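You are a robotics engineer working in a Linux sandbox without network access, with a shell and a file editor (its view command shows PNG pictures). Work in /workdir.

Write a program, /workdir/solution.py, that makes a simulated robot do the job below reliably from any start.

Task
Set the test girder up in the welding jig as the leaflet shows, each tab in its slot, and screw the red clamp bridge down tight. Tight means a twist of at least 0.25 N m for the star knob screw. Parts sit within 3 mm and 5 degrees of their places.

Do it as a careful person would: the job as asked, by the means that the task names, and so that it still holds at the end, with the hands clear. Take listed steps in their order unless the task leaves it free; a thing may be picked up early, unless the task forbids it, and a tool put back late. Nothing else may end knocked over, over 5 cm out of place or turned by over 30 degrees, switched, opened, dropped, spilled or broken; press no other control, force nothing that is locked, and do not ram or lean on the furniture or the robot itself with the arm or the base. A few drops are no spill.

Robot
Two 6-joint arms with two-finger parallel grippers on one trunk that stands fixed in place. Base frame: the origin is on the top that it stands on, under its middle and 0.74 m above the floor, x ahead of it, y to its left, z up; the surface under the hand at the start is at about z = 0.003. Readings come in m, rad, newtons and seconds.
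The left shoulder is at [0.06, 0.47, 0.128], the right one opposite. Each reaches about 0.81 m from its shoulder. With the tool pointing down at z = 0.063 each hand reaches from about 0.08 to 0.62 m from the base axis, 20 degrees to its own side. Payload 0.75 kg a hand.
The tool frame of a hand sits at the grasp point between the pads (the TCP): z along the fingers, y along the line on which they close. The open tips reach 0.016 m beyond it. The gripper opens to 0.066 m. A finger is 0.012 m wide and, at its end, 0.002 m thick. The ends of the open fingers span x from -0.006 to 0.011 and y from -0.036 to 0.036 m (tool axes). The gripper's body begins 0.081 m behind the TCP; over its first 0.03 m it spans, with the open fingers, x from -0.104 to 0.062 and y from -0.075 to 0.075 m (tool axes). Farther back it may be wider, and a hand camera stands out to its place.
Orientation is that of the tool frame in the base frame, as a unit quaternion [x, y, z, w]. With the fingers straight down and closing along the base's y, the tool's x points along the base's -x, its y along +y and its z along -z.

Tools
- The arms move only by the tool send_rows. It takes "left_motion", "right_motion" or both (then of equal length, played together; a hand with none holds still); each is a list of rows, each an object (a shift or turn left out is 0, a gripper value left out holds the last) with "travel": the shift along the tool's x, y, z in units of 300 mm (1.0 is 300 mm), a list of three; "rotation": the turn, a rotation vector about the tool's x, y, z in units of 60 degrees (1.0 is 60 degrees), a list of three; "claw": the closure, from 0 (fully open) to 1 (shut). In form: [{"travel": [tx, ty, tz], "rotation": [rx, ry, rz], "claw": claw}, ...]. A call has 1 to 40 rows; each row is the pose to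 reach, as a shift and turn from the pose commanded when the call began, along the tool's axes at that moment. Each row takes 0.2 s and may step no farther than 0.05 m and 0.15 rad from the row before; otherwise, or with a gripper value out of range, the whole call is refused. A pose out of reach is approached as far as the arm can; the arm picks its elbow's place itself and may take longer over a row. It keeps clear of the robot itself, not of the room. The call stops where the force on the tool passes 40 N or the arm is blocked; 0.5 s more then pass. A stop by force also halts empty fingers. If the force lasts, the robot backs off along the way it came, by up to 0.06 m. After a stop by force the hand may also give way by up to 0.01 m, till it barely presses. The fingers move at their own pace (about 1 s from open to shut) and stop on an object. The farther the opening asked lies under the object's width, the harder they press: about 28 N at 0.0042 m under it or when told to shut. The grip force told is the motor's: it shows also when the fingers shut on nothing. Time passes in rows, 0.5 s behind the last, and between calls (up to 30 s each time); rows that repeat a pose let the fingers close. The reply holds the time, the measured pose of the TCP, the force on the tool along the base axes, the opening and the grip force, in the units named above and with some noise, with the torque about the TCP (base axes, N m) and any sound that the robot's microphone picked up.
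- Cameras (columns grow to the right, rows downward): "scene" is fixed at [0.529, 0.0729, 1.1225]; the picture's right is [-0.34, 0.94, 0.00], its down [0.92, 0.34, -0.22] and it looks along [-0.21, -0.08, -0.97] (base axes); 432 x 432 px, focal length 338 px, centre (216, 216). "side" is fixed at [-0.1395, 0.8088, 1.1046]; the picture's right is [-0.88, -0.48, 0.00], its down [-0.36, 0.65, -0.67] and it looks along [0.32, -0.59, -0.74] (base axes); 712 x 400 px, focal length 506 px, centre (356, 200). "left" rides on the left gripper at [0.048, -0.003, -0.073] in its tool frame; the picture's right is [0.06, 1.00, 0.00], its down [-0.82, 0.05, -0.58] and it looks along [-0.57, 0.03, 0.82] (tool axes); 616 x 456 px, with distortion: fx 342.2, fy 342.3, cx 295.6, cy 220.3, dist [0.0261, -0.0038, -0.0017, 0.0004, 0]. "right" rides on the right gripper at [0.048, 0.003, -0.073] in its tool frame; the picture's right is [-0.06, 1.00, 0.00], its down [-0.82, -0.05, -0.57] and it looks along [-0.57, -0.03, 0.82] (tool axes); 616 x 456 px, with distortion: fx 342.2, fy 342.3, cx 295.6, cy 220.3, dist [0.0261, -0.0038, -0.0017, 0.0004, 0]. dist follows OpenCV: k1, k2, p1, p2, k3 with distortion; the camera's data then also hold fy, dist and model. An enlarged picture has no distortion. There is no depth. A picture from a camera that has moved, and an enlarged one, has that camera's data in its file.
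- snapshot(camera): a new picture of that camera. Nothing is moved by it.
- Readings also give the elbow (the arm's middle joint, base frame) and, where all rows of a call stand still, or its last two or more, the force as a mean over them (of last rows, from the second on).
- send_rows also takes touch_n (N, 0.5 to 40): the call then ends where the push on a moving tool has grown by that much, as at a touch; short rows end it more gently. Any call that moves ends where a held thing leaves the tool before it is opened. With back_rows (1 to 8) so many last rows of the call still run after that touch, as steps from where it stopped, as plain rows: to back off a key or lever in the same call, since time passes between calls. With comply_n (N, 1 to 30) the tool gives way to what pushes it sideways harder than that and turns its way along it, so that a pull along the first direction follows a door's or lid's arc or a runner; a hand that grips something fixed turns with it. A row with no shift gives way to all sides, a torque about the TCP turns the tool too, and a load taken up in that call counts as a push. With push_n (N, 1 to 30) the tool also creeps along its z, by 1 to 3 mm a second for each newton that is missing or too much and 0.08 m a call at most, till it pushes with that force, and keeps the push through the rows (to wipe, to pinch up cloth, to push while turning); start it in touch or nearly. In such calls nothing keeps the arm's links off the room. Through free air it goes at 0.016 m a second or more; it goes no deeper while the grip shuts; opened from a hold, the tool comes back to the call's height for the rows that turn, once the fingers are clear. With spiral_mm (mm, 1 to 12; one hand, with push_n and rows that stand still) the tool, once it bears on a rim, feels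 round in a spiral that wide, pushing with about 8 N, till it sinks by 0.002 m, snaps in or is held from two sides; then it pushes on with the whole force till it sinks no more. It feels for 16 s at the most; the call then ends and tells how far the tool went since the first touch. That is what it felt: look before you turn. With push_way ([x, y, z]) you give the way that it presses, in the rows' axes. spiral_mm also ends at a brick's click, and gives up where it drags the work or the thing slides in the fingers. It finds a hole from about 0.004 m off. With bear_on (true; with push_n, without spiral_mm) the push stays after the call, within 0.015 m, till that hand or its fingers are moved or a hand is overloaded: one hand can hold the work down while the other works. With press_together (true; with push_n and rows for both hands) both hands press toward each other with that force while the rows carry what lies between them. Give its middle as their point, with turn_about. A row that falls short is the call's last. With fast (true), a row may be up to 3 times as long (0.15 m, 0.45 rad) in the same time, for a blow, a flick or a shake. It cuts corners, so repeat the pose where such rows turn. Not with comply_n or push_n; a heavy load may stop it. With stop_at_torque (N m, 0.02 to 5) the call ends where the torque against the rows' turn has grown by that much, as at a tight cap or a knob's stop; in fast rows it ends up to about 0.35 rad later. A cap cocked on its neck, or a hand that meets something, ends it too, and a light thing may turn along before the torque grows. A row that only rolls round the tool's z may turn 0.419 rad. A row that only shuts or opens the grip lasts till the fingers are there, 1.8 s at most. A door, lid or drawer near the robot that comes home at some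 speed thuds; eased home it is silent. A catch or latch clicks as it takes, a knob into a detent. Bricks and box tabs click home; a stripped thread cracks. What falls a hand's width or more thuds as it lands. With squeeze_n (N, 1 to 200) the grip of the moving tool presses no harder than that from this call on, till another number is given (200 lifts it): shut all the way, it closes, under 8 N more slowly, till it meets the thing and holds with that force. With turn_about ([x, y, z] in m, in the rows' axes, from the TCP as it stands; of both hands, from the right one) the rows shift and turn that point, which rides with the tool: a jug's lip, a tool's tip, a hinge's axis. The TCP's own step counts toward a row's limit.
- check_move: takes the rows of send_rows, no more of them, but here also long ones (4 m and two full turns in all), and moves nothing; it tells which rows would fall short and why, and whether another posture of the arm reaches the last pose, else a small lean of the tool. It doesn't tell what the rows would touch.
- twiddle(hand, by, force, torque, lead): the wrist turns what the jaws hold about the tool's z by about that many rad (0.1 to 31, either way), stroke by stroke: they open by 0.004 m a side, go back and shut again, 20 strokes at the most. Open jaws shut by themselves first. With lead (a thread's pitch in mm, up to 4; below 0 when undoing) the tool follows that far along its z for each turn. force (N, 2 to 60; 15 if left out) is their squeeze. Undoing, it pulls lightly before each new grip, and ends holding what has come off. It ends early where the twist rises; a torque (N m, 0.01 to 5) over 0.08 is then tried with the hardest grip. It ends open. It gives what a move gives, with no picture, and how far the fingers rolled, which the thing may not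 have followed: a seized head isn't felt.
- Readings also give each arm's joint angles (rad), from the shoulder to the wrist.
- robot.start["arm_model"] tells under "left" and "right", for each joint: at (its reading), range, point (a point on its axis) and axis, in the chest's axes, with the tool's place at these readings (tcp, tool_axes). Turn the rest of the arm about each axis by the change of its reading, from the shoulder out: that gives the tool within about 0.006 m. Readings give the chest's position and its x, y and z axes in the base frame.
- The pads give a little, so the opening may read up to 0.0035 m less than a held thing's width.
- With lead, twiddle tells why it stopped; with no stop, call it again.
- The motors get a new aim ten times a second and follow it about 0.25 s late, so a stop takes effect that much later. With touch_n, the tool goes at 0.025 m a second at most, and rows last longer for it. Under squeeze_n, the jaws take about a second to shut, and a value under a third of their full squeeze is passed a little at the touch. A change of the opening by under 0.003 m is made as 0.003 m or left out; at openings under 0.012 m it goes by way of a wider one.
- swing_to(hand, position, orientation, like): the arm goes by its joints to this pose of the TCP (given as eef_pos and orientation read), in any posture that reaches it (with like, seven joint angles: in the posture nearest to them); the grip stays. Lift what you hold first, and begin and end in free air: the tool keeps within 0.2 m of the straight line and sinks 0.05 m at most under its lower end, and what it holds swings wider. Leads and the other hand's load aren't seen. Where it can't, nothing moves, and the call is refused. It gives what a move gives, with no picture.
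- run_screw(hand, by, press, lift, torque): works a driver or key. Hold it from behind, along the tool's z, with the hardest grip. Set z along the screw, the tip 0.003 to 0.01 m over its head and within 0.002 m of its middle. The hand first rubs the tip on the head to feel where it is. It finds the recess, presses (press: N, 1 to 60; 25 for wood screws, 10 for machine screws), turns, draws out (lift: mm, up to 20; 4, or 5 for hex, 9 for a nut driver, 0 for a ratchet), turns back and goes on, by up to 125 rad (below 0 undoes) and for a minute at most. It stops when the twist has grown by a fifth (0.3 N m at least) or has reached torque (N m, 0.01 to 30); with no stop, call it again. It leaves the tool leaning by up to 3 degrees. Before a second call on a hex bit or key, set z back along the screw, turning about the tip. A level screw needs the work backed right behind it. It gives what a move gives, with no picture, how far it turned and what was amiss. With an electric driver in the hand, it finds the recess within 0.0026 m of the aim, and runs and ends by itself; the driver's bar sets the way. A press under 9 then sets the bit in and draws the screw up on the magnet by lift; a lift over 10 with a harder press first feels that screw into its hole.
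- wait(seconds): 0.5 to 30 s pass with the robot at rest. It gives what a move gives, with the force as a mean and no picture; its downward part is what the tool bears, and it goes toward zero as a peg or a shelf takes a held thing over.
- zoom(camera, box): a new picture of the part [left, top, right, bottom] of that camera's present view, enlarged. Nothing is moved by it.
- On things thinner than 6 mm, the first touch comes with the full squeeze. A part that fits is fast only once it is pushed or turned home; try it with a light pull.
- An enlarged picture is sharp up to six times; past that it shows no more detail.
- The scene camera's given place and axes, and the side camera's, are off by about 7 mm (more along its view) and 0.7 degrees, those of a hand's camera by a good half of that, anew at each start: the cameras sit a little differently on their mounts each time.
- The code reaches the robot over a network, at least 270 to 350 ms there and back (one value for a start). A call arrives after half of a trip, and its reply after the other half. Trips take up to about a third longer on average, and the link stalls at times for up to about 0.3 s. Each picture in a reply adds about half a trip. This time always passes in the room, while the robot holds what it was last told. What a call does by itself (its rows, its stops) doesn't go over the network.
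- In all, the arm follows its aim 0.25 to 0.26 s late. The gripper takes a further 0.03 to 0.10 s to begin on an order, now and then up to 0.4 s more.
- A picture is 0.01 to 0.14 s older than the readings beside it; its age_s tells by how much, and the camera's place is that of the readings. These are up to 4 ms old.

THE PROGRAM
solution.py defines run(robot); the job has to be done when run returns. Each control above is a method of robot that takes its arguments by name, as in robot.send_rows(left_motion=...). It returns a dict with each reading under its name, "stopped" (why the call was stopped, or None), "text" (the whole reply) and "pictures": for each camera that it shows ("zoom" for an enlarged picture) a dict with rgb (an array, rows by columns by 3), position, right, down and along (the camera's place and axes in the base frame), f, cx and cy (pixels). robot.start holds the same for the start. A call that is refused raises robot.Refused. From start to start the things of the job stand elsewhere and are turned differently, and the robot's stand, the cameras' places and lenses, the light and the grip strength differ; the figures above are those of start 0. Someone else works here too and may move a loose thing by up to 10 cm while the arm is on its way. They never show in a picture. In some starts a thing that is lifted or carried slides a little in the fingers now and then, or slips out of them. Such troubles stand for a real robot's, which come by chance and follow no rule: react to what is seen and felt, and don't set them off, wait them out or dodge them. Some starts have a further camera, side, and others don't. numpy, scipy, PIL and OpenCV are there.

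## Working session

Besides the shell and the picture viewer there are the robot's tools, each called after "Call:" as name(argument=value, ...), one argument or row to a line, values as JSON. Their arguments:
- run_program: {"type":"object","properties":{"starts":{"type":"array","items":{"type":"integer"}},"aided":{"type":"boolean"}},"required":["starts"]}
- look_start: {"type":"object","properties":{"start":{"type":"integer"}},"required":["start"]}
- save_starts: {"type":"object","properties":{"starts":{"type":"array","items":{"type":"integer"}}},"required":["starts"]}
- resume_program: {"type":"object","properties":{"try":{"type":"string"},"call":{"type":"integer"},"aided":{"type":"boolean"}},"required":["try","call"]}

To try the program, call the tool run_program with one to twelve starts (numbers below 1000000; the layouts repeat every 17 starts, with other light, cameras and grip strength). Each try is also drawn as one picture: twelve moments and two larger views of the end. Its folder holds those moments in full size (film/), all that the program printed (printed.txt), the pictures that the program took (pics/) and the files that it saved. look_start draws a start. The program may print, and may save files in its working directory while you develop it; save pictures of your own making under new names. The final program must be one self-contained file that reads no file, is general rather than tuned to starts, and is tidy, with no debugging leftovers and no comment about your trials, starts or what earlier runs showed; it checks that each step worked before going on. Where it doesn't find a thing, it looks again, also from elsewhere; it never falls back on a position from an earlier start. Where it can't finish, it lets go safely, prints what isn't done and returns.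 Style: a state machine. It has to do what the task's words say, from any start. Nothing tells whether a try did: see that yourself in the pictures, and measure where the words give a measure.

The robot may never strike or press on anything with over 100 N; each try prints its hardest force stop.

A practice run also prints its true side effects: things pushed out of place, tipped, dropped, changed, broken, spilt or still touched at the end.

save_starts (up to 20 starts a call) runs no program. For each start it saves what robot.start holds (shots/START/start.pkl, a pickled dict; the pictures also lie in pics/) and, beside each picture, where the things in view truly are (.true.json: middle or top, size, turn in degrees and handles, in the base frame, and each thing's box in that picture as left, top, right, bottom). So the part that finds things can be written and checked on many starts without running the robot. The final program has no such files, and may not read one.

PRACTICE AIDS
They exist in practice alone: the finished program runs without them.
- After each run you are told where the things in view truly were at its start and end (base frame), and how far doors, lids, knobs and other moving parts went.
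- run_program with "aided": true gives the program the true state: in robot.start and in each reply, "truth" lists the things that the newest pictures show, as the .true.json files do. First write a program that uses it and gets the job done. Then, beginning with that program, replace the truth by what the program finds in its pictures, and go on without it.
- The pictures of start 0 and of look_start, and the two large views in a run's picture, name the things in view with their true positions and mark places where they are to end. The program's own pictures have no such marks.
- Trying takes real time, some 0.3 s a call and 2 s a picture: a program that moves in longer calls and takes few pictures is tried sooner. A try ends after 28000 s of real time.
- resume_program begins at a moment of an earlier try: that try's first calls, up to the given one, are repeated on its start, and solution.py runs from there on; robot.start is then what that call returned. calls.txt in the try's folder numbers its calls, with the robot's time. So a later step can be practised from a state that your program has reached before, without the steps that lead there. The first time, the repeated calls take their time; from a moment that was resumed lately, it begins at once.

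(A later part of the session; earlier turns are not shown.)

```bash
cd /workdir; cat src/g_plan.py src/i_job.py
```

```text
from f_world import *  # dev
from scipy.sparse.csgraph import dijkstra

# ---------------------------------------------------------------- ways through the air

LEVERS = np.array([0.7, 0.7, 0.5, 0.25, 0.3, 0.15])


def clearance(arm, q, obstacles, most, width=None):
    """How far an arm with what it holds is from the obstacles and from itself, up to `most`."""
    *hand, forearm, upper = arm.bodies(q, width)
    hand += [Body(arm.load.shape, hand[-1].pose @ arm.hold)] if arm.load else []
    most = room([forearm, upper], [body for body in obstacles if body is not arm.foot], most)
    return room(hand, obstacles + [upper], most)


def route(arm, goal, obstacles, keep):
    """Joint waypoints to the goal that stay `keep` from the obstacles, less near both ends; None if none is found."""
    ends = [(q, clearance(arm, q, obstacles, keep)) for q in (arm.q, goal)]
    if ends[1][1] < 2 * MM:
        return None

    def spare(q):
        needed = min(keep, *(room_there - 3 * MM + 0.15 * norm((q - end) * LEVERS) for end, room_there in ends))
        return clearance(arm, q, obstacles, needed + 50 * MM) - needed

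    def free(a, b):
        share, length = 0.0, np.abs(b - a) @ LEVERS + 1e-9
        while share < 1:
            left = spare(a + (b - a) * share)
            if left < 0:
                return False
            share += (left + 8 * MM) / length
        return True

    def raised(q, by):
        return q - np.array([0, by, 0, 0, -by * (q[4] < 1.5), 0])

    rng, known = np.random.default_rng(0), {}
    nodes = [arm.q, goal]
    fresh = [raised(q, by) for q in (arm.q, goal, (arm.q + goal) / 2) for by in (0.12, 0.3, 0.55)]
    fresh += [arm.solve(arm.tool(q) @ pose(-Z * back)) for q in (arm.q, goal) for back in (0.05, 0.12)]
    for _ in range(4):
        nodes += [q for q in fresh if q is not None and arm.margin(q) > 0.03 and spare(q) > 0]
        scaled = np.array(nodes) * LEVERS
        lengths = np.linalg.norm(scaled[:, None] - scaled, axis=2) + 0.04
        for _ in range(60):
            for (i, j), is_free in known.items():
                lengths[i, j] = lengths[j, i] = lengths[i, j] * is_free
            before = dijkstra(lengths, indices=1, return_predecessors=True)[1]
            if before[0] < 0:
                break
            path = [0]
            while path[-1] != 1:
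                path.append(before[path[-1]])
            for leg in zip(path, path[1:]):
                if leg not in known:
                    known[leg] = free(nodes[leg[0]], nodes[leg[1]])
                if not known[leg]:
                    break
            else:
                return [nodes[i] for i in path[1:]]
        fresh = [raised(arm.q + (goal - arm.q) * rng.random(), 0.6 * rng.random()) + rng.normal(size=6) * 0.3
                 for _ in range(20)]
    return None


# ---------------------------------------------------------------- places to look from

def outlooks(arm, target, distances, elevations, rolls=(0, 180)):
    """Joint readings at which the hand's camera has the target between and beyond the fingers."""
    out = []
    for distance, elevation, azimuth, roll in itertools.product(distances, elevations, range(0, 360, 20), rolls):
        turn = rot(Z * azimuth * DEG) @ rot(Y * (90 + elevation) * DEG)
        eye = target - turn[:, 2] * distance
        turn = turn @ rot(Z * roll * DEG) @ rot(Y * 24 * DEG)
        q = arm.solve(pose(eye - turn @ arm.eye[:3, 3], turn), 0.12, False)
        if q is not None and abs(q[3]) < 2:
            out.append(q)
    return out


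def vantage(arm, options, merit, subject, obstacles, keep, hiders=None):
    """Of the options with room for the arm, the best by its merit times the share of the subject in sight."""
    best, lens = (0, None), arm.lens
    for bound, q in sorted(((merit(q), q) for q in options), key=lambda entry: -entry[0]):
        if bound <= best[0]:
            break
        if clearance(arm, q, obstacles, keep, OPEN) >= keep:
            lens.pose = arm.camera(q)
            lens.blind = arm.fingers(lens.pose @ inv(arm.eye), OPEN)
            points = edge_rows(lens, [subject])[:, :3]
            points = points[::len(points) // 60 + 1]
            share = lens.sees(points, obstacles if hiders is None else hiders).mean()
            best = max(best, (bound * min(1.0, share / 0.75) ** 2, q), key=lambda entry: entry[0])
    return best[1]


# ---------------------------------------------------------------- picking and placing

# The bridge may be taken a little askew where there is no other way; it comes square as the fingers close.
SKEWS = [nudged(np.eye(4), np.r_[0, 0, 0, X * skew * DEG], PINCH / 2) for skew in (0, -7, 7, -13, 13)]


class Stance:
    """One arm at a part with one grip: how wide it opens, how far it backs off and how far it lifts."""

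    def __init__(self, arm, grip, local, at, q, cost):
        self.arm, self.grip, self.local, self.tool, self.q = arm, grip, local, at @ local, q
        self.cost = cost + grip.cost / 2 + 0.05 / arm.margin(q) + 0.2 * q[3] ** 2 + 0.03 * q[5] ** 2
        self.opening = self.back = self.rise = None

    def vet(self, body, obstacles, slack):
        """Work out the ways in and out; returns what tight room adds to the cost, or None where there is none."""
        arm, tool, width = self.arm, self.tool, self.grip.width
        if room(arm.fingers(tool, width), obstacles, 0) < -slack or not self.arm_fits(tool, obstacles + [body]):
            return None
        for play in np.array([9, 6, 4, 2.5]) * MM:
            self.opening = min(OPEN, width + 2 * play)
            self.back = self.way_out(body, obstacles, slack, play / 3)
            if self.back:
                break
        else:
            return None
        for self.rise in np.arange(20, 150, 10) * MM:
            lifted = shifted(tool, Z * self.rise)
            fingers = arm.fingers(lifted, width)
            if room(fingers, obstacles, 2 * MM) < 2 * MM - slack or not self.arm_fits(lifted, obstacles):
                return None
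            if room(fingers + [Body(body.shape, shifted(body.pose, Z * self.rise))], obstacles, 13 * MM) > 12 * MM:
                return (9 * MM / play - 1) * 0.6
        return None

    def arm_fits(self, tool, obstacles):
        q = self.arm.solve(tool, 0.04, False)
        if q is None or np.abs(q - self.q).max() > 1:
            return False
        palm, *limbs = self.arm.links(q)[1]
        return (room([palm], obstacles + limbs[1:], 8 * MM) >= 8 * MM
                and room(limbs, [body for body in obstacles if body is not self.arm.foot], 12 * MM) >= 12 * MM)

    def way_out(self, body, obstacles, slack, needed):
        """How far the open hand backs off till it is well clear, or None."""
        for back in np.array([0, 8, 18, 30, 45, 60, 80, 100]) * MM:
            tool = self.tool @ pose(-Z * back)
            free = room(self.arm.fingers(shifted(tool, Z * (3 * MM + slack)), self.opening), obstacles, 16 * MM)
            own = room(self.arm.fingers(tool, self.opening), [body], 16 * MM) if back else 0
            if free < needed or own < 0 or (back > 40 * MM and not self.arm_fits(tool, obstacles + [body])):
                return None
            if back > 40 * MM and min(free, own) > 15 * MM:
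                return back
        return None


class Site:
    """A pose of a part, with the stances for it; they are vetted only when they are asked for."""

    def __init__(self, kind, at, holds, obstacles, seat=None, slack=0.3 * MM):
        self.body, self.obstacles, self.seat, self.slack = Body(kind.shape, at), obstacles, seat, slack
        self.options, self.vetted = {}, {}
        skews = SKEWS if kind is BRIDGE and not seat else SKEWS[:1]
        for arm, grip in holds:
            stances = []
            for twin, skew in itertools.product(kind.twins, skews):
                local = twin @ grip.tool @ skew
                tool = at @ local
                q = arm.solve(tool, exact=False) if tool[2, 2] < 0.1 else None
                if q is not None:
                    stances.append(Stance(arm, grip, local, at, q, 14 * abs(skew[1, 2])))
            if stances:
                self.options[arm, grip] = sorted(stances, key=lambda stance: stance.cost)

    def stance(self, hold):
        if hold not in self.vetted:
            best = None
            for stance in self.options.get(hold, ()):
                if best and stance.cost >= best.cost:
                    break
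                extra = stance.vet(self.body, self.obstacles, self.slack)
                if extra is not None:
                    stance.cost += extra
                    best = stance if not best or stance.cost < best.cost else best
            self.vetted[hold] = best
        return self.vetted[hold]


class Move:
    """One carrying of a part by one arm to a seat; `cost` includes the moves that have to follow."""

    def __init__(self, part, pick, place, seat, cost):
        self.part, self.pick, self.place, self.seat, self.cost = part, pick, place, seat, cost


def cheapest_move(part, start, end, limit=math.inf):
    """The cheapest move between two sites, or None where there is none under the limit."""
    best = None
    bounds = {hold: start.options[hold][0].cost + end.options[hold][0].cost + part.failures.count(hold)
              for hold in start.options if hold in end.options}
    for hold in sorted(bounds, key=bounds.get):
        if bounds[hold] >= limit:
            break
        if end.stance(hold) and start.stance(hold):
            cost = start.stance(hold).cost + end.stance(hold).cost + part.failures.count(hold)
            if cost < limit:
                best, limit = Move(part, start.stance(hold), end.stance(hold), end.seat, cost), cost
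    return best


class Planner:
    """Chooses the next move: straight to a seat, by way of berths, or to get a thing out of the way."""

    RELAY = 4

    def __init__(self, world, arms):
        self.world, self.arms = world, arms

    def site(self, part, seat=None, without=(), holds=None, slack=0.3 * MM):
        """Where a part lies, or a seat for it; it has no stances while a loose thing is in the part's own way."""
        at, obstacles = seat.pose if seat else part.pose, self.world.bodies(part, *without)
        loose = [other for other in self.world.parts if not other.seat and other in obstacles]
        passage = [Body(part.shape, shifted(at, Z * height * MM)) for height in (0 if seat else 8, 16, 30)]
        if any(body.distance(other, 0) < (0 if seat else -2.5 * MM) for body in passage for other in loose):
            holds = []
        elif holds is None:
            arms = [arm for arm in self.arms if norm(at[:3, 3] - arm.chain.shoulder) < 0.85]
            holds = list(itertools.product(arms, part.kind.grips))
        return Site(part.kind, at, holds, obstacles, seat, slack)

    def direct(self, parts, seats, without=()):
        best, ends = None, {}
        for part in parts:
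            start = self.site(part, None, without)
            for seat in seats:
                near = norm(part.place - seat.pose[:3, 3]) < 0.15
                if near or seat not in ends:
                    end = self.site(part, seat, without)
                    ends.update({} if near else {seat: end})
                best = cheapest_move(part, start, end if near else ends[seat], best.cost if best else math.inf) or best
        return best

    def relayed(self, part, seat, without=()):
        """The first of two or three moves that bring a part to a seat."""
        start, end = self.site(part, None, without), self.site(part, seat, without)
        if not any(map(start.stance, start.options)) or not any(map(end.stance, end.options)):
            return None
        firsts, lasts, best = [], [], None
        for berth in self.world.berths(part, seat.pose[:3, 3]):
            if best and berth.cost + self.RELAY + 1 > best.cost:
                break
            site = self.site(part, berth, without)
            first, last = cheapest_move(part, start, site), cheapest_move(part, site, end)
            if first and last:
                first.cost += last.cost + berth.cost + self.RELAY
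                best = first if not best or first.cost < best.cost else best
            elif first or last:
                (firsts if first else lasts).append((site, first or last))
        if best:
            return best
        firsts, lasts = (sorted(legs, key=lambda leg: leg[0].seat.cost + leg[1].cost)[:8] for legs in (firsts, lasts))
        for (one, first), (two, last) in itertools.product(firsts, lasts):
            middle = cheapest_move(part, one, two)
            if middle:
                first.cost += middle.cost + last.cost + one.seat.cost + two.seat.cost + 2 * self.RELAY
                return first
        return None

    def toward(self, parts, seats, without=()):
        """The cheapest first move of one of the parts toward one of the seats."""
        best = self.direct(parts, seats, without)
        if best and best.cost < self.RELAY + 3:
            return best
        pairs = sorted(itertools.product(parts, seats), key=lambda pair: norm(pair[0].place - pair[1].pose[:3, 3]))
        for part, seat in pairs:
            move = self.relayed(part, seat, without)
            if move:
                return best if best and best.cost < move.cost else move
        return best

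    def aside(self, part, holds=None):
        """The cheapest move of a part to a berth off the jig."""
        start, best = self.site(part, holds=holds), None
        for berth in self.world.berths(part, part.place):
            if berth.on is not self.world.jig and (not best or berth.cost < best.cost):
                move = cheapest_move(part, start, self.site(part, berth, holds=holds))
                if move:
                    move.cost += berth.cost
                    best = move if not best or move.cost < best.cost else best
        return best

    def next_move(self, seats):
        loose = [part for part in self.world.parts if not part.seat]
        parts = [part for part in loose if part.kind is seats[0].kind]
        alike = [part for part in self.world.parts if part.seat and part.kind is seats[0].kind]
        move = self.toward(parts, seats)
        if move:
            return move
        wanted = parts + [Body(seat.kind.shape, shifted(seat.pose, Z * 30 * MM)) for seat in seats]
        gaps = {other: min(other.distance(body, 0.1) for body in wanted + [self.world.jig] if body is not other)
                for other in loose}
        for other in sorted(gaps, key=gaps.get)[:4]:
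            if gaps[other] < 0.1 and self.toward([part for part in parts if part is not other], seats, [other]):
                move = self.aside(other)
                if move:
                    return move
        return self.direct([part for part in alike if self.toward(parts, [part.seat], [part])], seats)
from h_crew import *  # dev

# ---------------------------------------------------------------- the job


class Job(Crew):
    """The state machine: each state is a method that returns the next one."""

    def __init__(self, robot):
        super().__init__(robot)
        self.planner = Planner(self.world, self.arms)
        self.move = self.goal = None
        self.gates, self.tight = [], []
        self.troubles = 0

    def run(self, state):
        while state:
            state = state()

    # -- getting to know the place

    def survey(self):
        world = self.world
        view = self.scene_view()
        world.find_jig(view)
        if not world.jig or world.anchor(view, spread((7, 7, 12), 0.7, view.pose[:3, :3]), world.jig) is None:
            raise Trouble("the jig is not to be seen")
        self.scene_pose = view.pose
        world.block = world.find_fixture(view, BLOCK, "block", (-110, -40, 26), WOOD, 0.25)
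        world.rack = world.find_fixture(view, RACK, "rack", (50, 100, 4.5), WOOD, 0.15)
        world.leaflet = world.find_fixture(view, LEAFLET, "leaflet", (9, -90, 16), BLACK, 0.3, 1.0)
        world.parts = [Part(kind, world.rack.pose @ place, None) for kind, place in RACK_PLACES]
        for kind in (BRIDGE, STUD, DISC, SCREW):
            world.parts += world.find(view, kind)
        return self.learn_arms

    def learn_arms(self):
        views = []
        for arm in self.arms:
            views += self.calibrate(arm)
            self.travel(arm, arm.rest)
        for fixture in self.world.fixtures[1:]:
            fit = align(views, [fixture], self.world.bodies(fixture), fixture.middle, spread((2, 2, 0.7), (0.1, 0.1, 0.5)))
            if fit.support > 0.2:
                for body in [fixture] + [p for p in self.world.parts if p.distance(fixture, 3 * MM) < 3 * MM]:
                    body.pose = fit.moved(body.pose)
        return self.choose

    # -- one part

    def choose(self):
        seats = self.world.open_seats()
        if not seats:
            return self.tighten
        if not any(part.kind is seats[0].kind and not part.seat for part in self.world.parts):
            raise Trouble(f"no {seats[0].kind.name} is known")
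        self.move = self.planner.next_move(seats)
        if not self.move:
            raise Trouble(f"there is no way to set a {seats[0].kind.name}")
        return self.inspect

    def inspect(self):
        """Look at the part and its neighbours from near by, and plan the move again."""
        part, pick = self.move.part, self.move.pick
        arm = pick.arm
        self.make_way(arm, [pick.q])

        def merit(q):
            return math.exp(-0.7 * norm((q - pick.q) * LEVERS) - 0.3 * abs(q[5] - pick.q[5]) - 0.5 * abs(q[3]))

        if not self.look_at(arm, part, merit, (0.24, 0.3), (40, 55, 70)):
            raise Trouble(f"there is no place from which to see the {part.name}")
        view = self.sight(arm, part.spot)
        if not self.world.review(view, part):
            return self.choose
        part.seat = None
        self.move = cheapest_move(part, self.planner.site(part), self.planner.site(part, self.move.seat))
        return self.grasp if self.move else self.choose

    def grasp(self):
        part, pick = self.move.part, self.move.pick
        arm = pick.arm
        self.make_way(arm, [pick.q])
        self.travel(arm, arm.joints_for(pick.tool @ pose(-Z * pick.back)))
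        arm.spread_fingers(pick.opening)
        view = self.sight(arm, part.spot)
        if not self.world.track(view, part, part.cov + part.loose(1.5, 1.5)):
            return self.inspect
        tool = part.pose @ pick.local
        play = (pick.opening - pick.grip.width) / 2
        arm.follow(arm.line(tool @ pose(-Z * 30 * MM)), 0.015)
        if arm.miss(tool, tool[:3, 2], [PINCH])[0] > play / 5:
            arm.poise(tool @ pose(-Z * 30 * MM), tool[:3, 2], [PINCH], play / 5)
        arm.follow(arm.line(tool), 0.008)
        arm.spread_fingers(0)
        if not 0.7 * pick.grip.width - 1.5 * MM < arm.width < pick.grip.width + 6 * MM:
            raise Trouble(f"the fingers did not close on the {part.name}")
        arm.load, arm.hold = part, inv(pick.grip.tool)
        arm.follow(arm.line(shifted(arm.tool(), Z * pick.rise)), 0.012)
        return self.carry

    def gauge(self, arm, shift, turn, observed=True):
        """Measure where a part is in the hand, with the hand's own camera and with the other one's."""
        part, observer = arm.load, self.other(arm)
        view = self.sight(arm, part.spot)
        if not self.world.track(view, part, part.loose(shift, turn)):
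            raise Trouble(f"the {part.name} is not where it should be in the fingers")
        if observed:
            cov = part.cov + repivot(view.cov, view.eye, part.spot)
            self.world.track(self.sight(observer, apply(part.pose, part.kind.toes.mean(0)), 0.19), part, cov)
        arm.hold = inv(arm.tool()) @ part.pose

    def carry(self):
        """See how the part lies in the fingers, and bring it over its seat with the other hand looking on."""
        move = self.move
        part, arm, seat = move.part, move.pick.arm, move.seat
        self.gauge(arm, 2, 4, False)
        hold = (arm, Grip(inv(arm.hold), move.pick.grip.width, 0))
        place = self.planner.site(part, seat, holds=[hold], slack=2.5 * MM).stance(hold)
        if not place:
            raise Trouble(f"the {part.name} can't be set as it is held")
        move.place, self.goal, self.gates = place, place.tool @ arm.hold, list(seat.gates)
        aside = seat.pose[:3, :3] @ (self.gates[0] * (1, 1, 0)) if self.gates else np.zeros(3)
        postures = [place.q, arm.joints_for(place.tool @ pose(-Z * place.back)),
                    arm.joints_for(shifted(place.tool, aside + Z * place.rise))]
        self.make_way(arm, postures)
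        self.travel(arm, postures[-1])
        if self.gates:
            self.watch(arm, postures)
        return self.line_up

    def watch(self, arm, postures):
        """Bring the other hand's camera to where it sees the seat from another side than the arm's own."""
        observer, subject = self.other(arm), Body(arm.load.shape, shifted(self.goal, self.gates[-1]))
        own = unit(subject.middle - arm.camera(postures[0])[:3, 3])

        def merit(q):
            ray = subject.middle - observer.camera(q)[:3, 3]
            effort = 0.25 * norm((q - observer.q) * LEVERS) + 0.1 * abs(q[3]) + 0.15 * (q is not observer.q)
            return norm(np.cross(own, unit(ray))) ** 2 / max(norm(ray), 0.26) * math.exp(-effort)

        self.look_at(observer, subject, merit, (0.26, 0.33, 0.42), (25, 38, 52),
                     [body for q in postures for body in arm.bodies(q)])

    def line_up(self):
        """Bring the part to its next gate, as the cameras measure it."""
        if not self.gates:
            return self.insert
        part, arm = self.move.part, self.move.pick.arm
        offset = self.gates.pop(0)
        gate = shifted(self.goal, self.move.seat.pose[:3, :3] @ offset)
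        arm.follow(arm.line(gate @ inv(arm.hold)), 0.008)
        for _ in range(4):
            self.gauge(arm, 1.5, 2)
            tool, toes = gate @ inv(arm.hold), apply(arm.hold, part.kind.toes)
            if offset[:2].any() or arm.miss(tool, -Z, toes)[0] < 0.35 * MM:
                break
            arm.poise(tool, -Z, toes, 0.25 * MM)
        return self.line_up if offset[:2].any() else self.insert

    def insert(self):
        part, arm = self.move.part, self.move.pick.arm
        depth = self.gates[0] if self.gates else -Z * MM
        tool, toes = shifted(self.goal, depth) @ inv(arm.hold), apply(arm.hold, part.kind.toes)
        arm.follow(arm.line(tool), 0.003, False)
        if arm.miss(tool, -Z, toes)[1] < -3 * MM:
            arm.send([arm.command] * 3, push_n=10, spiral_mm=3, push_way=(-arm.tool()[2, :3]).tolist())
        return self.line_up if self.gates else self.release

    def release(self):
        move = self.move
        part, arm = move.part, move.pick.arm
        self.gauge(arm, 1.5, 2, bool(move.seat.gates))
        arm.send([arm.q + arm.lead.mean(0)] * 2)
        arm.load = None
        arm.spread_fingers(max(move.place.opening, 14 * MM))
        arm.follow(arm.line(arm.tool() @ pose(-Z * move.place.back)), 0.012)
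        return self.verify

    def verify(self):
        move = self.move
        part, arm, seat = move.part, move.pick.arm, move.seat
        part.pose = self.goal
        seen = self.world.track(self.sight(arm, part.spot), part, part.loose(2, 3))
        if seat.gates:
            view = self.sight(self.other(arm), part.spot, 0.19)
            seen = self.world.track(view, part, part.cov if seen else part.loose(2, 3)) or seen
        part.pose = part.twin_near(seat.pose)
        step = gap(seat.pose, part.pose)
        if seen and norm(step[:3]) < 2.5 * MM and norm(step[3:]) < 5 * DEG and seat in self.world.open_seats():
            part.seat = seat
        else:
            part.failures.append((arm, move.pick.grip))
        return self.choose

    def tighten(self):
        return None


def run(robot):
    job = Job(robot)
    job.run(job.survey)
```

```bash
cd /workdir; cat dev/tracer.py dev/util.py dev/plan_test.py dev/mont.py; ls runs shots pics | head -80
```

```text
"""Logging and checkpoints for practice runs."""
import sys,os,pickle,time,traceback,io
os.environ['OMP_NUM_THREADS']=os.environ['OPENBLAS_NUM_THREADS']='1'
sys.path[:0]=['/workdir/src','/workdir/dev']
import numpy as np, cv2
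cv2.setNumThreads(1)
import a_geom,b_shape,c_models,d_vision,e_arm,f_world,g_plan,h_crew,i_job
from i_job import *
MODS=[a_geom,b_shape,c_models,d_vision,e_arm,f_world,g_plan,h_crew,i_job]
np.set_printoptions(precision=2,suppress=True,linewidth=200)
LOG=None; T0=time.time(); JOB=None; BOT=None
def log(*a):
    if LOG: print('%4d %5.0f'%(BOT.n,time.time()-T0),*a,file=LOG,flush=True)
class Bot:
    def __init__(s,r,n=0): s.r=r; s.n=n; s.start=r.start; s.Refused=r.Refused; s.last=None; s.t=0
    def __getattr__(s,name):
        f=getattr(s.r,name)
        def call(**kw):
            r=f(**kw); s.n+=1
            if 'time' in r: s.last=r
            odd={k:v for k,v in kw.items() if not k.endswith('motion') and k not in('camera','box')}
            txt=[l for l in r['text'].split('\n') if l and not any(l.startswith(p) for p in('time','left_','right_','chest','picture','Picture','left joints allow','right joints allow'))]
            if name not in('snapshot','zoom') and (odd or r.get('stopped') or txt): log('   call',name,{k:np.round(v,2).tolist() if not isinstance(v,str) else v for k,v in odd.items()},r.get('stopped'),' | '.join(txt)[:420])
            return r
        return call
def registry():
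    reg={}
    for k,v in vars(i_job).items():
        if isinstance(v,Shape): reg[k]=v
        if isinstance(v,Kind):
            reg[k]=v; reg[k+'.shape']=v.shape
            for i,g in enumerate(v.grips): reg['%s.%d'%(k,i)]=g
    for k,v in FINGERS.items(): reg['finger%d'%k]=v
    return reg
REG=registry(); IDS={id(v):k for k,v in REG.items()}
class Pk(pickle.Pickler):
    def persistent_id(s,o):
        if isinstance(o,Bot): return 'bot'
        if isinstance(o,np.ndarray) and o.ndim==3 and o.size>1e5: return 'img'
        return IDS.get(id(o))
class Un(pickle.Unpickler):
    def persistent_load(s,k): return BOT if k=='bot' else None if k=='img' else REG.get(k)
def load(f): return Un(open(f,'rb')).load()
def mm(v): return np.round(np.asarray(v)*1000,1)
def step(g): return '%s %s°'%(mm(g[:3]),np.round(np.degrees(g[3:]),1))
def patch(cls,name):
    def deco(f):
        old=getattr(cls,name); setattr(cls,name,lambda s,*a,**k:f(old,s,*a,**k))
    return deco
FITS=[]
_align=d_vision.align
def align2(*a):
    f=_align(*a); FITS.append(f); del FITS[:-3]; return f
for m in MODS[3:]: m.align=align2
def keep(tag,view,bodies,others,extra=None):
    if os.path.isdir('fit'):
        Pk(open('fit/%04d_%s.pkl'%(getattr(view,'n',BOT.n),tag),'wb')).dump(dict(view=view,bodies=bodies,others=others,extra=extra))
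@patch(Arm,'look')
def _(old,s,*a,**k):
    v=old(s,*a,**k); v.n=BOT.n; v.hand=s.hand; return v
@patch(World,'anchor')
def _(old,s,view,cov,fixture):
    p=view.pose; r=old(s,view,cov,fixture); f=FITS[-1]
    log('   anchor',getattr(view,'hand','scene'),fixture.name,'OK' if r is not None else 'FAIL','s%.2f a%d st%.1f'%(f.support,f.amount,f.strain),step(gap(p,view.pose)))
    B=[fixture]+[p for p in s.parts if p.seat and fixture is s.jig]; keep('anchor',view,B,s.bodies(*B),(p,cov)); return r
@patch(World,'track')
def _(old,s,view,part,cov):
    p=part.pose; sp=part.spot; r=old(s,view,part,cov); f=FITS[-1]
    log('   track',getattr(view,'hand','scene'),part.name,'OK' if r else 'FAIL','s%.2f a%d st%.1f'%(f.support,f.amount,f.strain),step(f.step),'at',mm(part.spot))
    keep('track_'+part.name.split()[-1],view,[part],s.bodies(part),(p,cov)); return r
@patch(World,'find')
def _(old,s,view,kind,*a,**k):
    t=time.process_time(); r=old(s,view,kind,*a,**k)
    log('   find',kind.name,'%.1fs'%(time.process_time()-t),*['%.2f%s t%d'%(p.merit,mm(p.spot).round(),np.degrees(angle(p.pose[:3,2],Z))) for p in r]); return r
@patch(Arm,'learn_fingers')
def _(old,s,view):
    e=s.eye; r=old(s,view); f=FITS[-1]; log('   fingers',s.hand,r,'s%.2f a%d'%(f.support,f.amount),step(gap(s.mount,s.eye))); return r
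@patch(Arm,'follow')
def _(old,s,way,*a,**k):
    old(s,way,*a,**k); log('   follow',s.hand,len(way),'miss',step(gap(s.tool(way[-1]),s.tool())),'at',mm(s.tool()[:3,3]).round(),'w%.1f'%(s.width*1000),'F',np.round(BOT.last[s.hand+'_ft_force']))
@patch(Arm,'spread_fingers')
def _(old,s,w,*a,**k):
    t=s.tool(); old(s,w,*a,**k); log('   claw',s.hand,'%.1f -> %.1f'%(w*1000,s.width*1000),'moved',step(gap(t,s.tool())))
@patch(Job,'gauge')
def _(old,s,arm,*a,**k):
    r=old(s,arm,*a,**k); p=arm.load
    if s.goal is not None and norm(p.place-s.goal[:3,3])<0.12:
        T=p.twin_near(s.goal); log('  GAUGE toes',mm((apply(T,p.kind.toes)-apply(s.goal,p.kind.toes)).mean(0)),'turn',np.round(np.degrees(gap(s.goal,T)[3:]),1))
    return r
def describe(job):
    m=job.move
    if not m: return ''
    lean=lambda s:np.degrees(angle(s.tool[:3,2],-Z))
    return '%s %s %s -> %s %s lean %d/%d cost %.1f'%(m.pick.arm.hand,m.part.name,mm(m.part.spot).round(),m.seat.on.name if m.seat.on else 'table',mm(m.seat.local[:3,3]).round(),lean(m.pick),lean(m.place),m.cost)
STATES=[n for n in('survey learn_arms choose search inspect grasp carry line_up insert release verify tighten recover review_all finish give_up').split() if hasattr(Job,n)]
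STOP=[None]
def hook(name):
    @patch(Job,name)
    def _(old,s):
        Pk(open('ck/%04d_%s.pkl'%(BOT.n,name),'wb')).dump((s,name,BOT.n))
        log('==',name,describe(s) if name in('inspect','grasp') else '')
        if STOP[0] and STOP[0](s,name): log('STOP'); return None
        t=time.process_time()
        try: r=old(s)
        except Trouble as e: log('!! TROUBLE',e); raise
        if name=='verify' and s.move: log('  VERIFY',s.move.part.name,'seated' if s.move.part.seat else 'not seated',step(gap(s.move.seat.pose,s.move.part.pose)))
        if time.process_time()-t>8: log('   cpu %.0f s'%(time.process_time()-t))
        return r
for n in STATES: hook(n)
def begin(robot,ck=None):
    global LOG,BOT,T0
    T0=time.time(); LOG=open('log.txt','w'); BOT=Bot(robot)
    for d in('ck','fit'): os.makedirs(d,exist_ok=True)
    if ck is None: job=Job(BOT); return job,job.survey
    job,name,BOT.n=load(ck); job.planner.__class__=Planner
    for a in job.arms: a.read(robot.start) if 'time' in robot.start else None
    return job,getattr(job,name)
def go(robot,ck=None,stop=None,state=None):
    job,first=begin(robot,ck); STOP[0]=stop
    try: job.run(getattr(job,state) if state else first)
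    except Exception: log(traceback.format_exc()); print(traceback.format_exc()[-400:])
    print('calls',BOT.n,'real %d s cpu %d s'%(time.time()-T0,time.process_time()),'seated',sum(bool(p.seat) for p in job.world.parts))
    return job
import sys,pickle,glob,json; sys.path[:0]=['/workdir/src','/workdir/dev']
from d_vision import *
from mont import mont
np.set_printoptions(precision=2,suppress=True,linewidth=170)
def draw(view,bodies,others=(),scale=2,colour=(0,255,0),im=None,box=None):
    if im is None: im=cv2.resize(np.clip(view.rgb[:,:,::-1],0,255).astype(np.uint8),None,fx=scale,fy=scale,interpolation=cv2.INTER_CUBIC)
    e=Edges([view],bodies,others)
    if len(e.points):
        e.search(3); b,_=e.match(np.zeros(len(e.points)),1.2)
        for p,q in zip(e.pixels,b):
            c=tuple(int(round(x*16)) for x in (p+0.5)*scale-0.5)
            cv2.circle(im,c,14,colour if q>0.35 else (255,0,255),-1,cv2.LINE_AA,4)
    return im
def rectify(view,T,xs,ys,res=8):
    gx,gy=np.meshgrid(np.arange(xs[0],xs[1],1/res),np.arange(ys[0],ys[1],1/res))
    px=view.project(apply(T,np.stack([gx,gy,0*gx],-1)*MM)).astype(np.float32)
    return cv2.remap(view.rgb,px[...,0],px[...,1],cv2.INTER_CUBIC)
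def snaps(run):
    return [(tag,h,r0,r['pictures'][h if tag=='snap' else 'zoom']) for tag,h,r0,r in pickle.load(open(f'/workdir/runs/{run}/log.pkl','rb')) if tag in('snap','zoom')]
from scipy.spatial import cKDTree
def bundle(build,P,free,views,rounds=4,cov=None,reach=(5,4,3,3,3,3,3,3),quiet=False,others=()):
    """build(P)->list of bodies; refines P[free] and the views' poses."""
    cov=spread(5,2) if cov is None else cov
    for it in range(rounds):
        B=build(P); Bs=[build({**P,k:P[k]+0.01}) for k in free]
        H=np.eye(len(free))/4.0; g=np.zeros(len(free)); keep=[]
        for v in views:
            e=Edges([v],B,others)
            if len(e.points)<10: continue
            e.search(reach[it]); borne,target=e.match(np.zeros(len(e.points)),reach[it]/2.5)
            A=np.zeros((len(e.points),len(free)))
            for j,B2 in enumerate(Bs):
                pts=np.vstack([apply(b.pose,b.shape.outline(apply(inv(b.pose),v.eye))[:,:3]) for b in B2])
                d,i=cKDTree(pts).query(e.points); A[:,j]=np.where(d<1e-4,((pts[i]-e.points)*e.pull).sum(1)/0.01,0)
            piv=e.points.mean(0); S=e.slopes(piv); w=e.weight*borne/0.5
            Hc=np.linalg.inv(repivot(cov,v.eye,piv) )+S.T@(S*w[:,None]); Hci=np.linalg.inv(Hc); Hx=S.T@(A*w[:,None]); gc=S.T@(w*target)
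            H+=A.T@(A*w[:,None])-Hx.T@Hci@Hx; g+=A.T@(w*target)-Hx.T@Hci@gc
            keep.append((v,piv,Hci,Hx,gc,(e.weight@borne)/e.weight.sum()))
        dp=np.linalg.solve(H,g) if free else g
        for k,d in zip(free,dp): P[k]+=d
        for v,piv,Hci,Hx,gc,_ in keep:
            v.pose=inv(nudged(np.eye(4),Hci@(gc-Hx@dp),piv))@v.pose
    sd=np.sqrt(np.diag(np.linalg.inv(H))) if free else []
    if not quiet: print(' '.join('%s=%.2f(%.2f)'%(k,P[k],s) for k,s in zip(free,sd))); print('support',np.array([k[-1] for k in keep]))
    return P
def grid(im,xs,ys,res,step=10):
    im=np.clip(im[:,:,::-1],0,255).astype(np.uint8).copy()
    for x in range(int(np.ceil(xs[0]/step))*step,int(xs[1]),step):
        u=int((x-xs[0])*res); cv2.line(im,(u,0),(u,8),(0,0,255),1)
        if x%(2*step)==0: cv2.putText(im,str(x),(u-10,20),0,0.35,(0,0,255),1)
        for y in range(int(np.ceil(ys[0]/step))*step,int(ys[1]),step): cv2.circle(im,(u,int((y-ys[0])*res)),1,(0,0,255),-1)
    for y in range(int(np.ceil(ys[0]/step))*step,int(ys[1]),step):
        if y%(2*step)==0: cv2.putText(im,str(y),(0,int((y-ys[0])*res)+4),0,0.35,(0,0,255),1)
    return im
def filepic(f):
    p=json.load(open(f[:-4]+'.json')); p['rgb']=cv2.imread(f)[:,:,::-1]; return p
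def fingers0(view,T,w):
    out=[]
    for sg in(1,-1):
        s=Shape(); s.solid([(x,sg*(w*500+y),16) for x in(-7,7) for y in(-1,3)]+[(x,sg*(w*500+y),-30) for x in(-14,14) for y in(0,32)]+[(x,sg*(w*500+y),-75) for x in(-22,22) for y in(0,40)])
        out.append(Body(s.done(),view.pose@inv(view.given)@T))
    return out
def grav(c,q):
    T,p,a=c.frames(q); out=np.zeros(6)
    for m,pt,n in((0.8,(p[1]+p[2])/2,2),(0.7,(p[2]+p[3])/2,3),(0.9,p[4]+T[:3,2]*0.09,6)):
        out[:n]+=(np.cross(pt-p[:n],-Z*9.8*m)*a[:n]).sum(1)
    return out
_d=pickle.load(open('/workdir/shots/3/start.pkl','rb'))
C3={h:Chain(_d['arm_model'][h],np.array(_d['chest position'])) for h in HANDS}
def view3(h,r,p):
    """start 3 picture with the offline calibration"""
    x=pickle.load(open('/workdir/dev/kin3.pkl','rb')); v=View(p); c=C3[h]; T=read_pose(r,h); q=c.inverse(T); M=inv(T)@v.given
    o=x[4+26*(h=='right'):][:26]
    T=nudged(c.forward(q+o[:6]*DEG+o[12:18]*grav(c,q)*DEG),np.r_[o[18:21]*MM,o[21:23]*DEG,0],c.shoulder)
    v.tool=T; v.mount=nudged(M,np.r_[o[6:9]*MM,o[9:12]*DEG]); v.pose=T@v.mount; v.w=r[h+'_gripper_width']
    v.blind=[]
    for b in fingers0(v,np.eye(4),v.w): v.blind.append(Body(b.shape,T))
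    return v
import sys,pickle,time; sys.path[:0]=['/workdir/src','/workdir/dev']
from g_plan import *
np.set_printoptions(precision=2,suppress=True,linewidth=170)
class R: start=pickle.load(open('/workdir/shots/3/start.pkl','rb'))
KINDS={k.name:k for k in NEEDED}
def setup(n):
    arms=[Arm(R,h) for h in HANDS]; w=World([a.foot for a in arms])
    _,F=pickle.load(open(f'/workdir/dev/fx{n}.pkl','rb'))
    w.jig,w.block,w.rack,w.leaflet=[Body(s,f,nm) for s,f,nm in zip((JIG,BLOCK,RACK,LEAFLET),F,('jig','block','rack','leaflet'))]
    w.parts=[Part(KINDS[k],T,None) for k,T in pickle.load(open(f'/workdir/dev/pt{n}.pkl','rb'))]
    w.parts=[p for p in w.parts if p.spot[0]>-0.03]
    return arms,w
def lean(s): return np.degrees(angle(s.tool[:3,2],-Z))
if __name__=='__main__':
  for n in map(int,sys.argv[1:]):
    arms,w=setup(n); P=Planner(w,arms); out=[]; T0=time.time()
    for it in range(40):
        seats=w.open_seats()
        if not seats: break
        if not [p for p in w.parts if p.kind is seats[0].kind and not p.seat]:
            p=Part(seats[0].kind,seats[0].pose,None); p.seat=seats[0]; w.parts.append(p); continue
        t=time.time(); m=P.next_move(seats)
        if not m:
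            p=[p for p in w.parts if p.kind is seats[0].kind and not p.seat][0]
            out.append('NOPLAN:%s@%s(%ds)'%(p.name[:6],(p.spot*1000).round(),time.time()-t)); p.pose=seats[0].pose; p.seat=seats[0]; continue
        final=m.seat in seats
        out.append('%s%s:%s%.1f[%d,%d|%d,%d]%s'%(m.part.name.split()[-1][:4],'' if final else '>'+(m.seat.on.name if m.seat.on else 'table'),m.pick.arm.hand[0].upper(),m.cost,lean(m.pick),lean(m.place),(m.pick.opening-m.pick.grip.width)*500,(m.place.opening-m.pick.grip.width)*500,'(%ds)'%(time.time()-t) if time.time()-t>4 else ''))
        m.part.pose=m.seat.pose; m.part.seat=m.seat if final else None
    print(n,'L%d'%(n%17),round(time.time()-T0),' '.join(out),flush=True)
import cv2,sys,glob,numpy as np,os
def mont(ims,out,cols=2,w=None,labels=None):
    if w: ims=[cv2.resize(i,(w,int(i.shape[0]*w/i.shape[1])),interpolation=cv2.INTER_AREA if w<i.shape[1] else cv2.INTER_CUBIC) for i in ims]
    H=max(i.shape[0] for i in ims); W=max(i.shape[1] for i in ims)
    rows=(len(ims)+cols-1)//cols
    o=np.zeros((H*rows,W*cols,3),np.uint8)
    for k,i in enumerate(ims):
        y,x=k//cols*H,k%cols*W
        o[y:y+i.shape[0],x:x+i.shape[1]]=i
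        if labels: cv2.putText(o,labels[k],(x+3,y+H-6),0,0.5,(0,255,255),1)
    cv2.imwrite(out,o)
if __name__=='__main__':
    out,cols,w=sys.argv[1],int(sys.argv[2]),int(sys.argv[3])
    fs=sys.argv[4:]
    mont([cv2.imread(f) for f in fs],out,cols,w or None,[os.path.basename(f)[:-4] for f in fs])
pics:

runs:
002_start3
003_start3
004_start3
005_start3
006_start3
007_start3
008_start17
008_start18
008_start19
008_start20
009_start20
010_start21
010_start22
010_start23
010_start24
010_start25
010_start26
010_start27
010_start28
010_start29
010_start30
010_start31
010_start32
011_start19
012_start19
013_start19
014_start19

shots:
0
1
10
11
12
13
14
15
16
2
3
4
5
6
7
8
9
```

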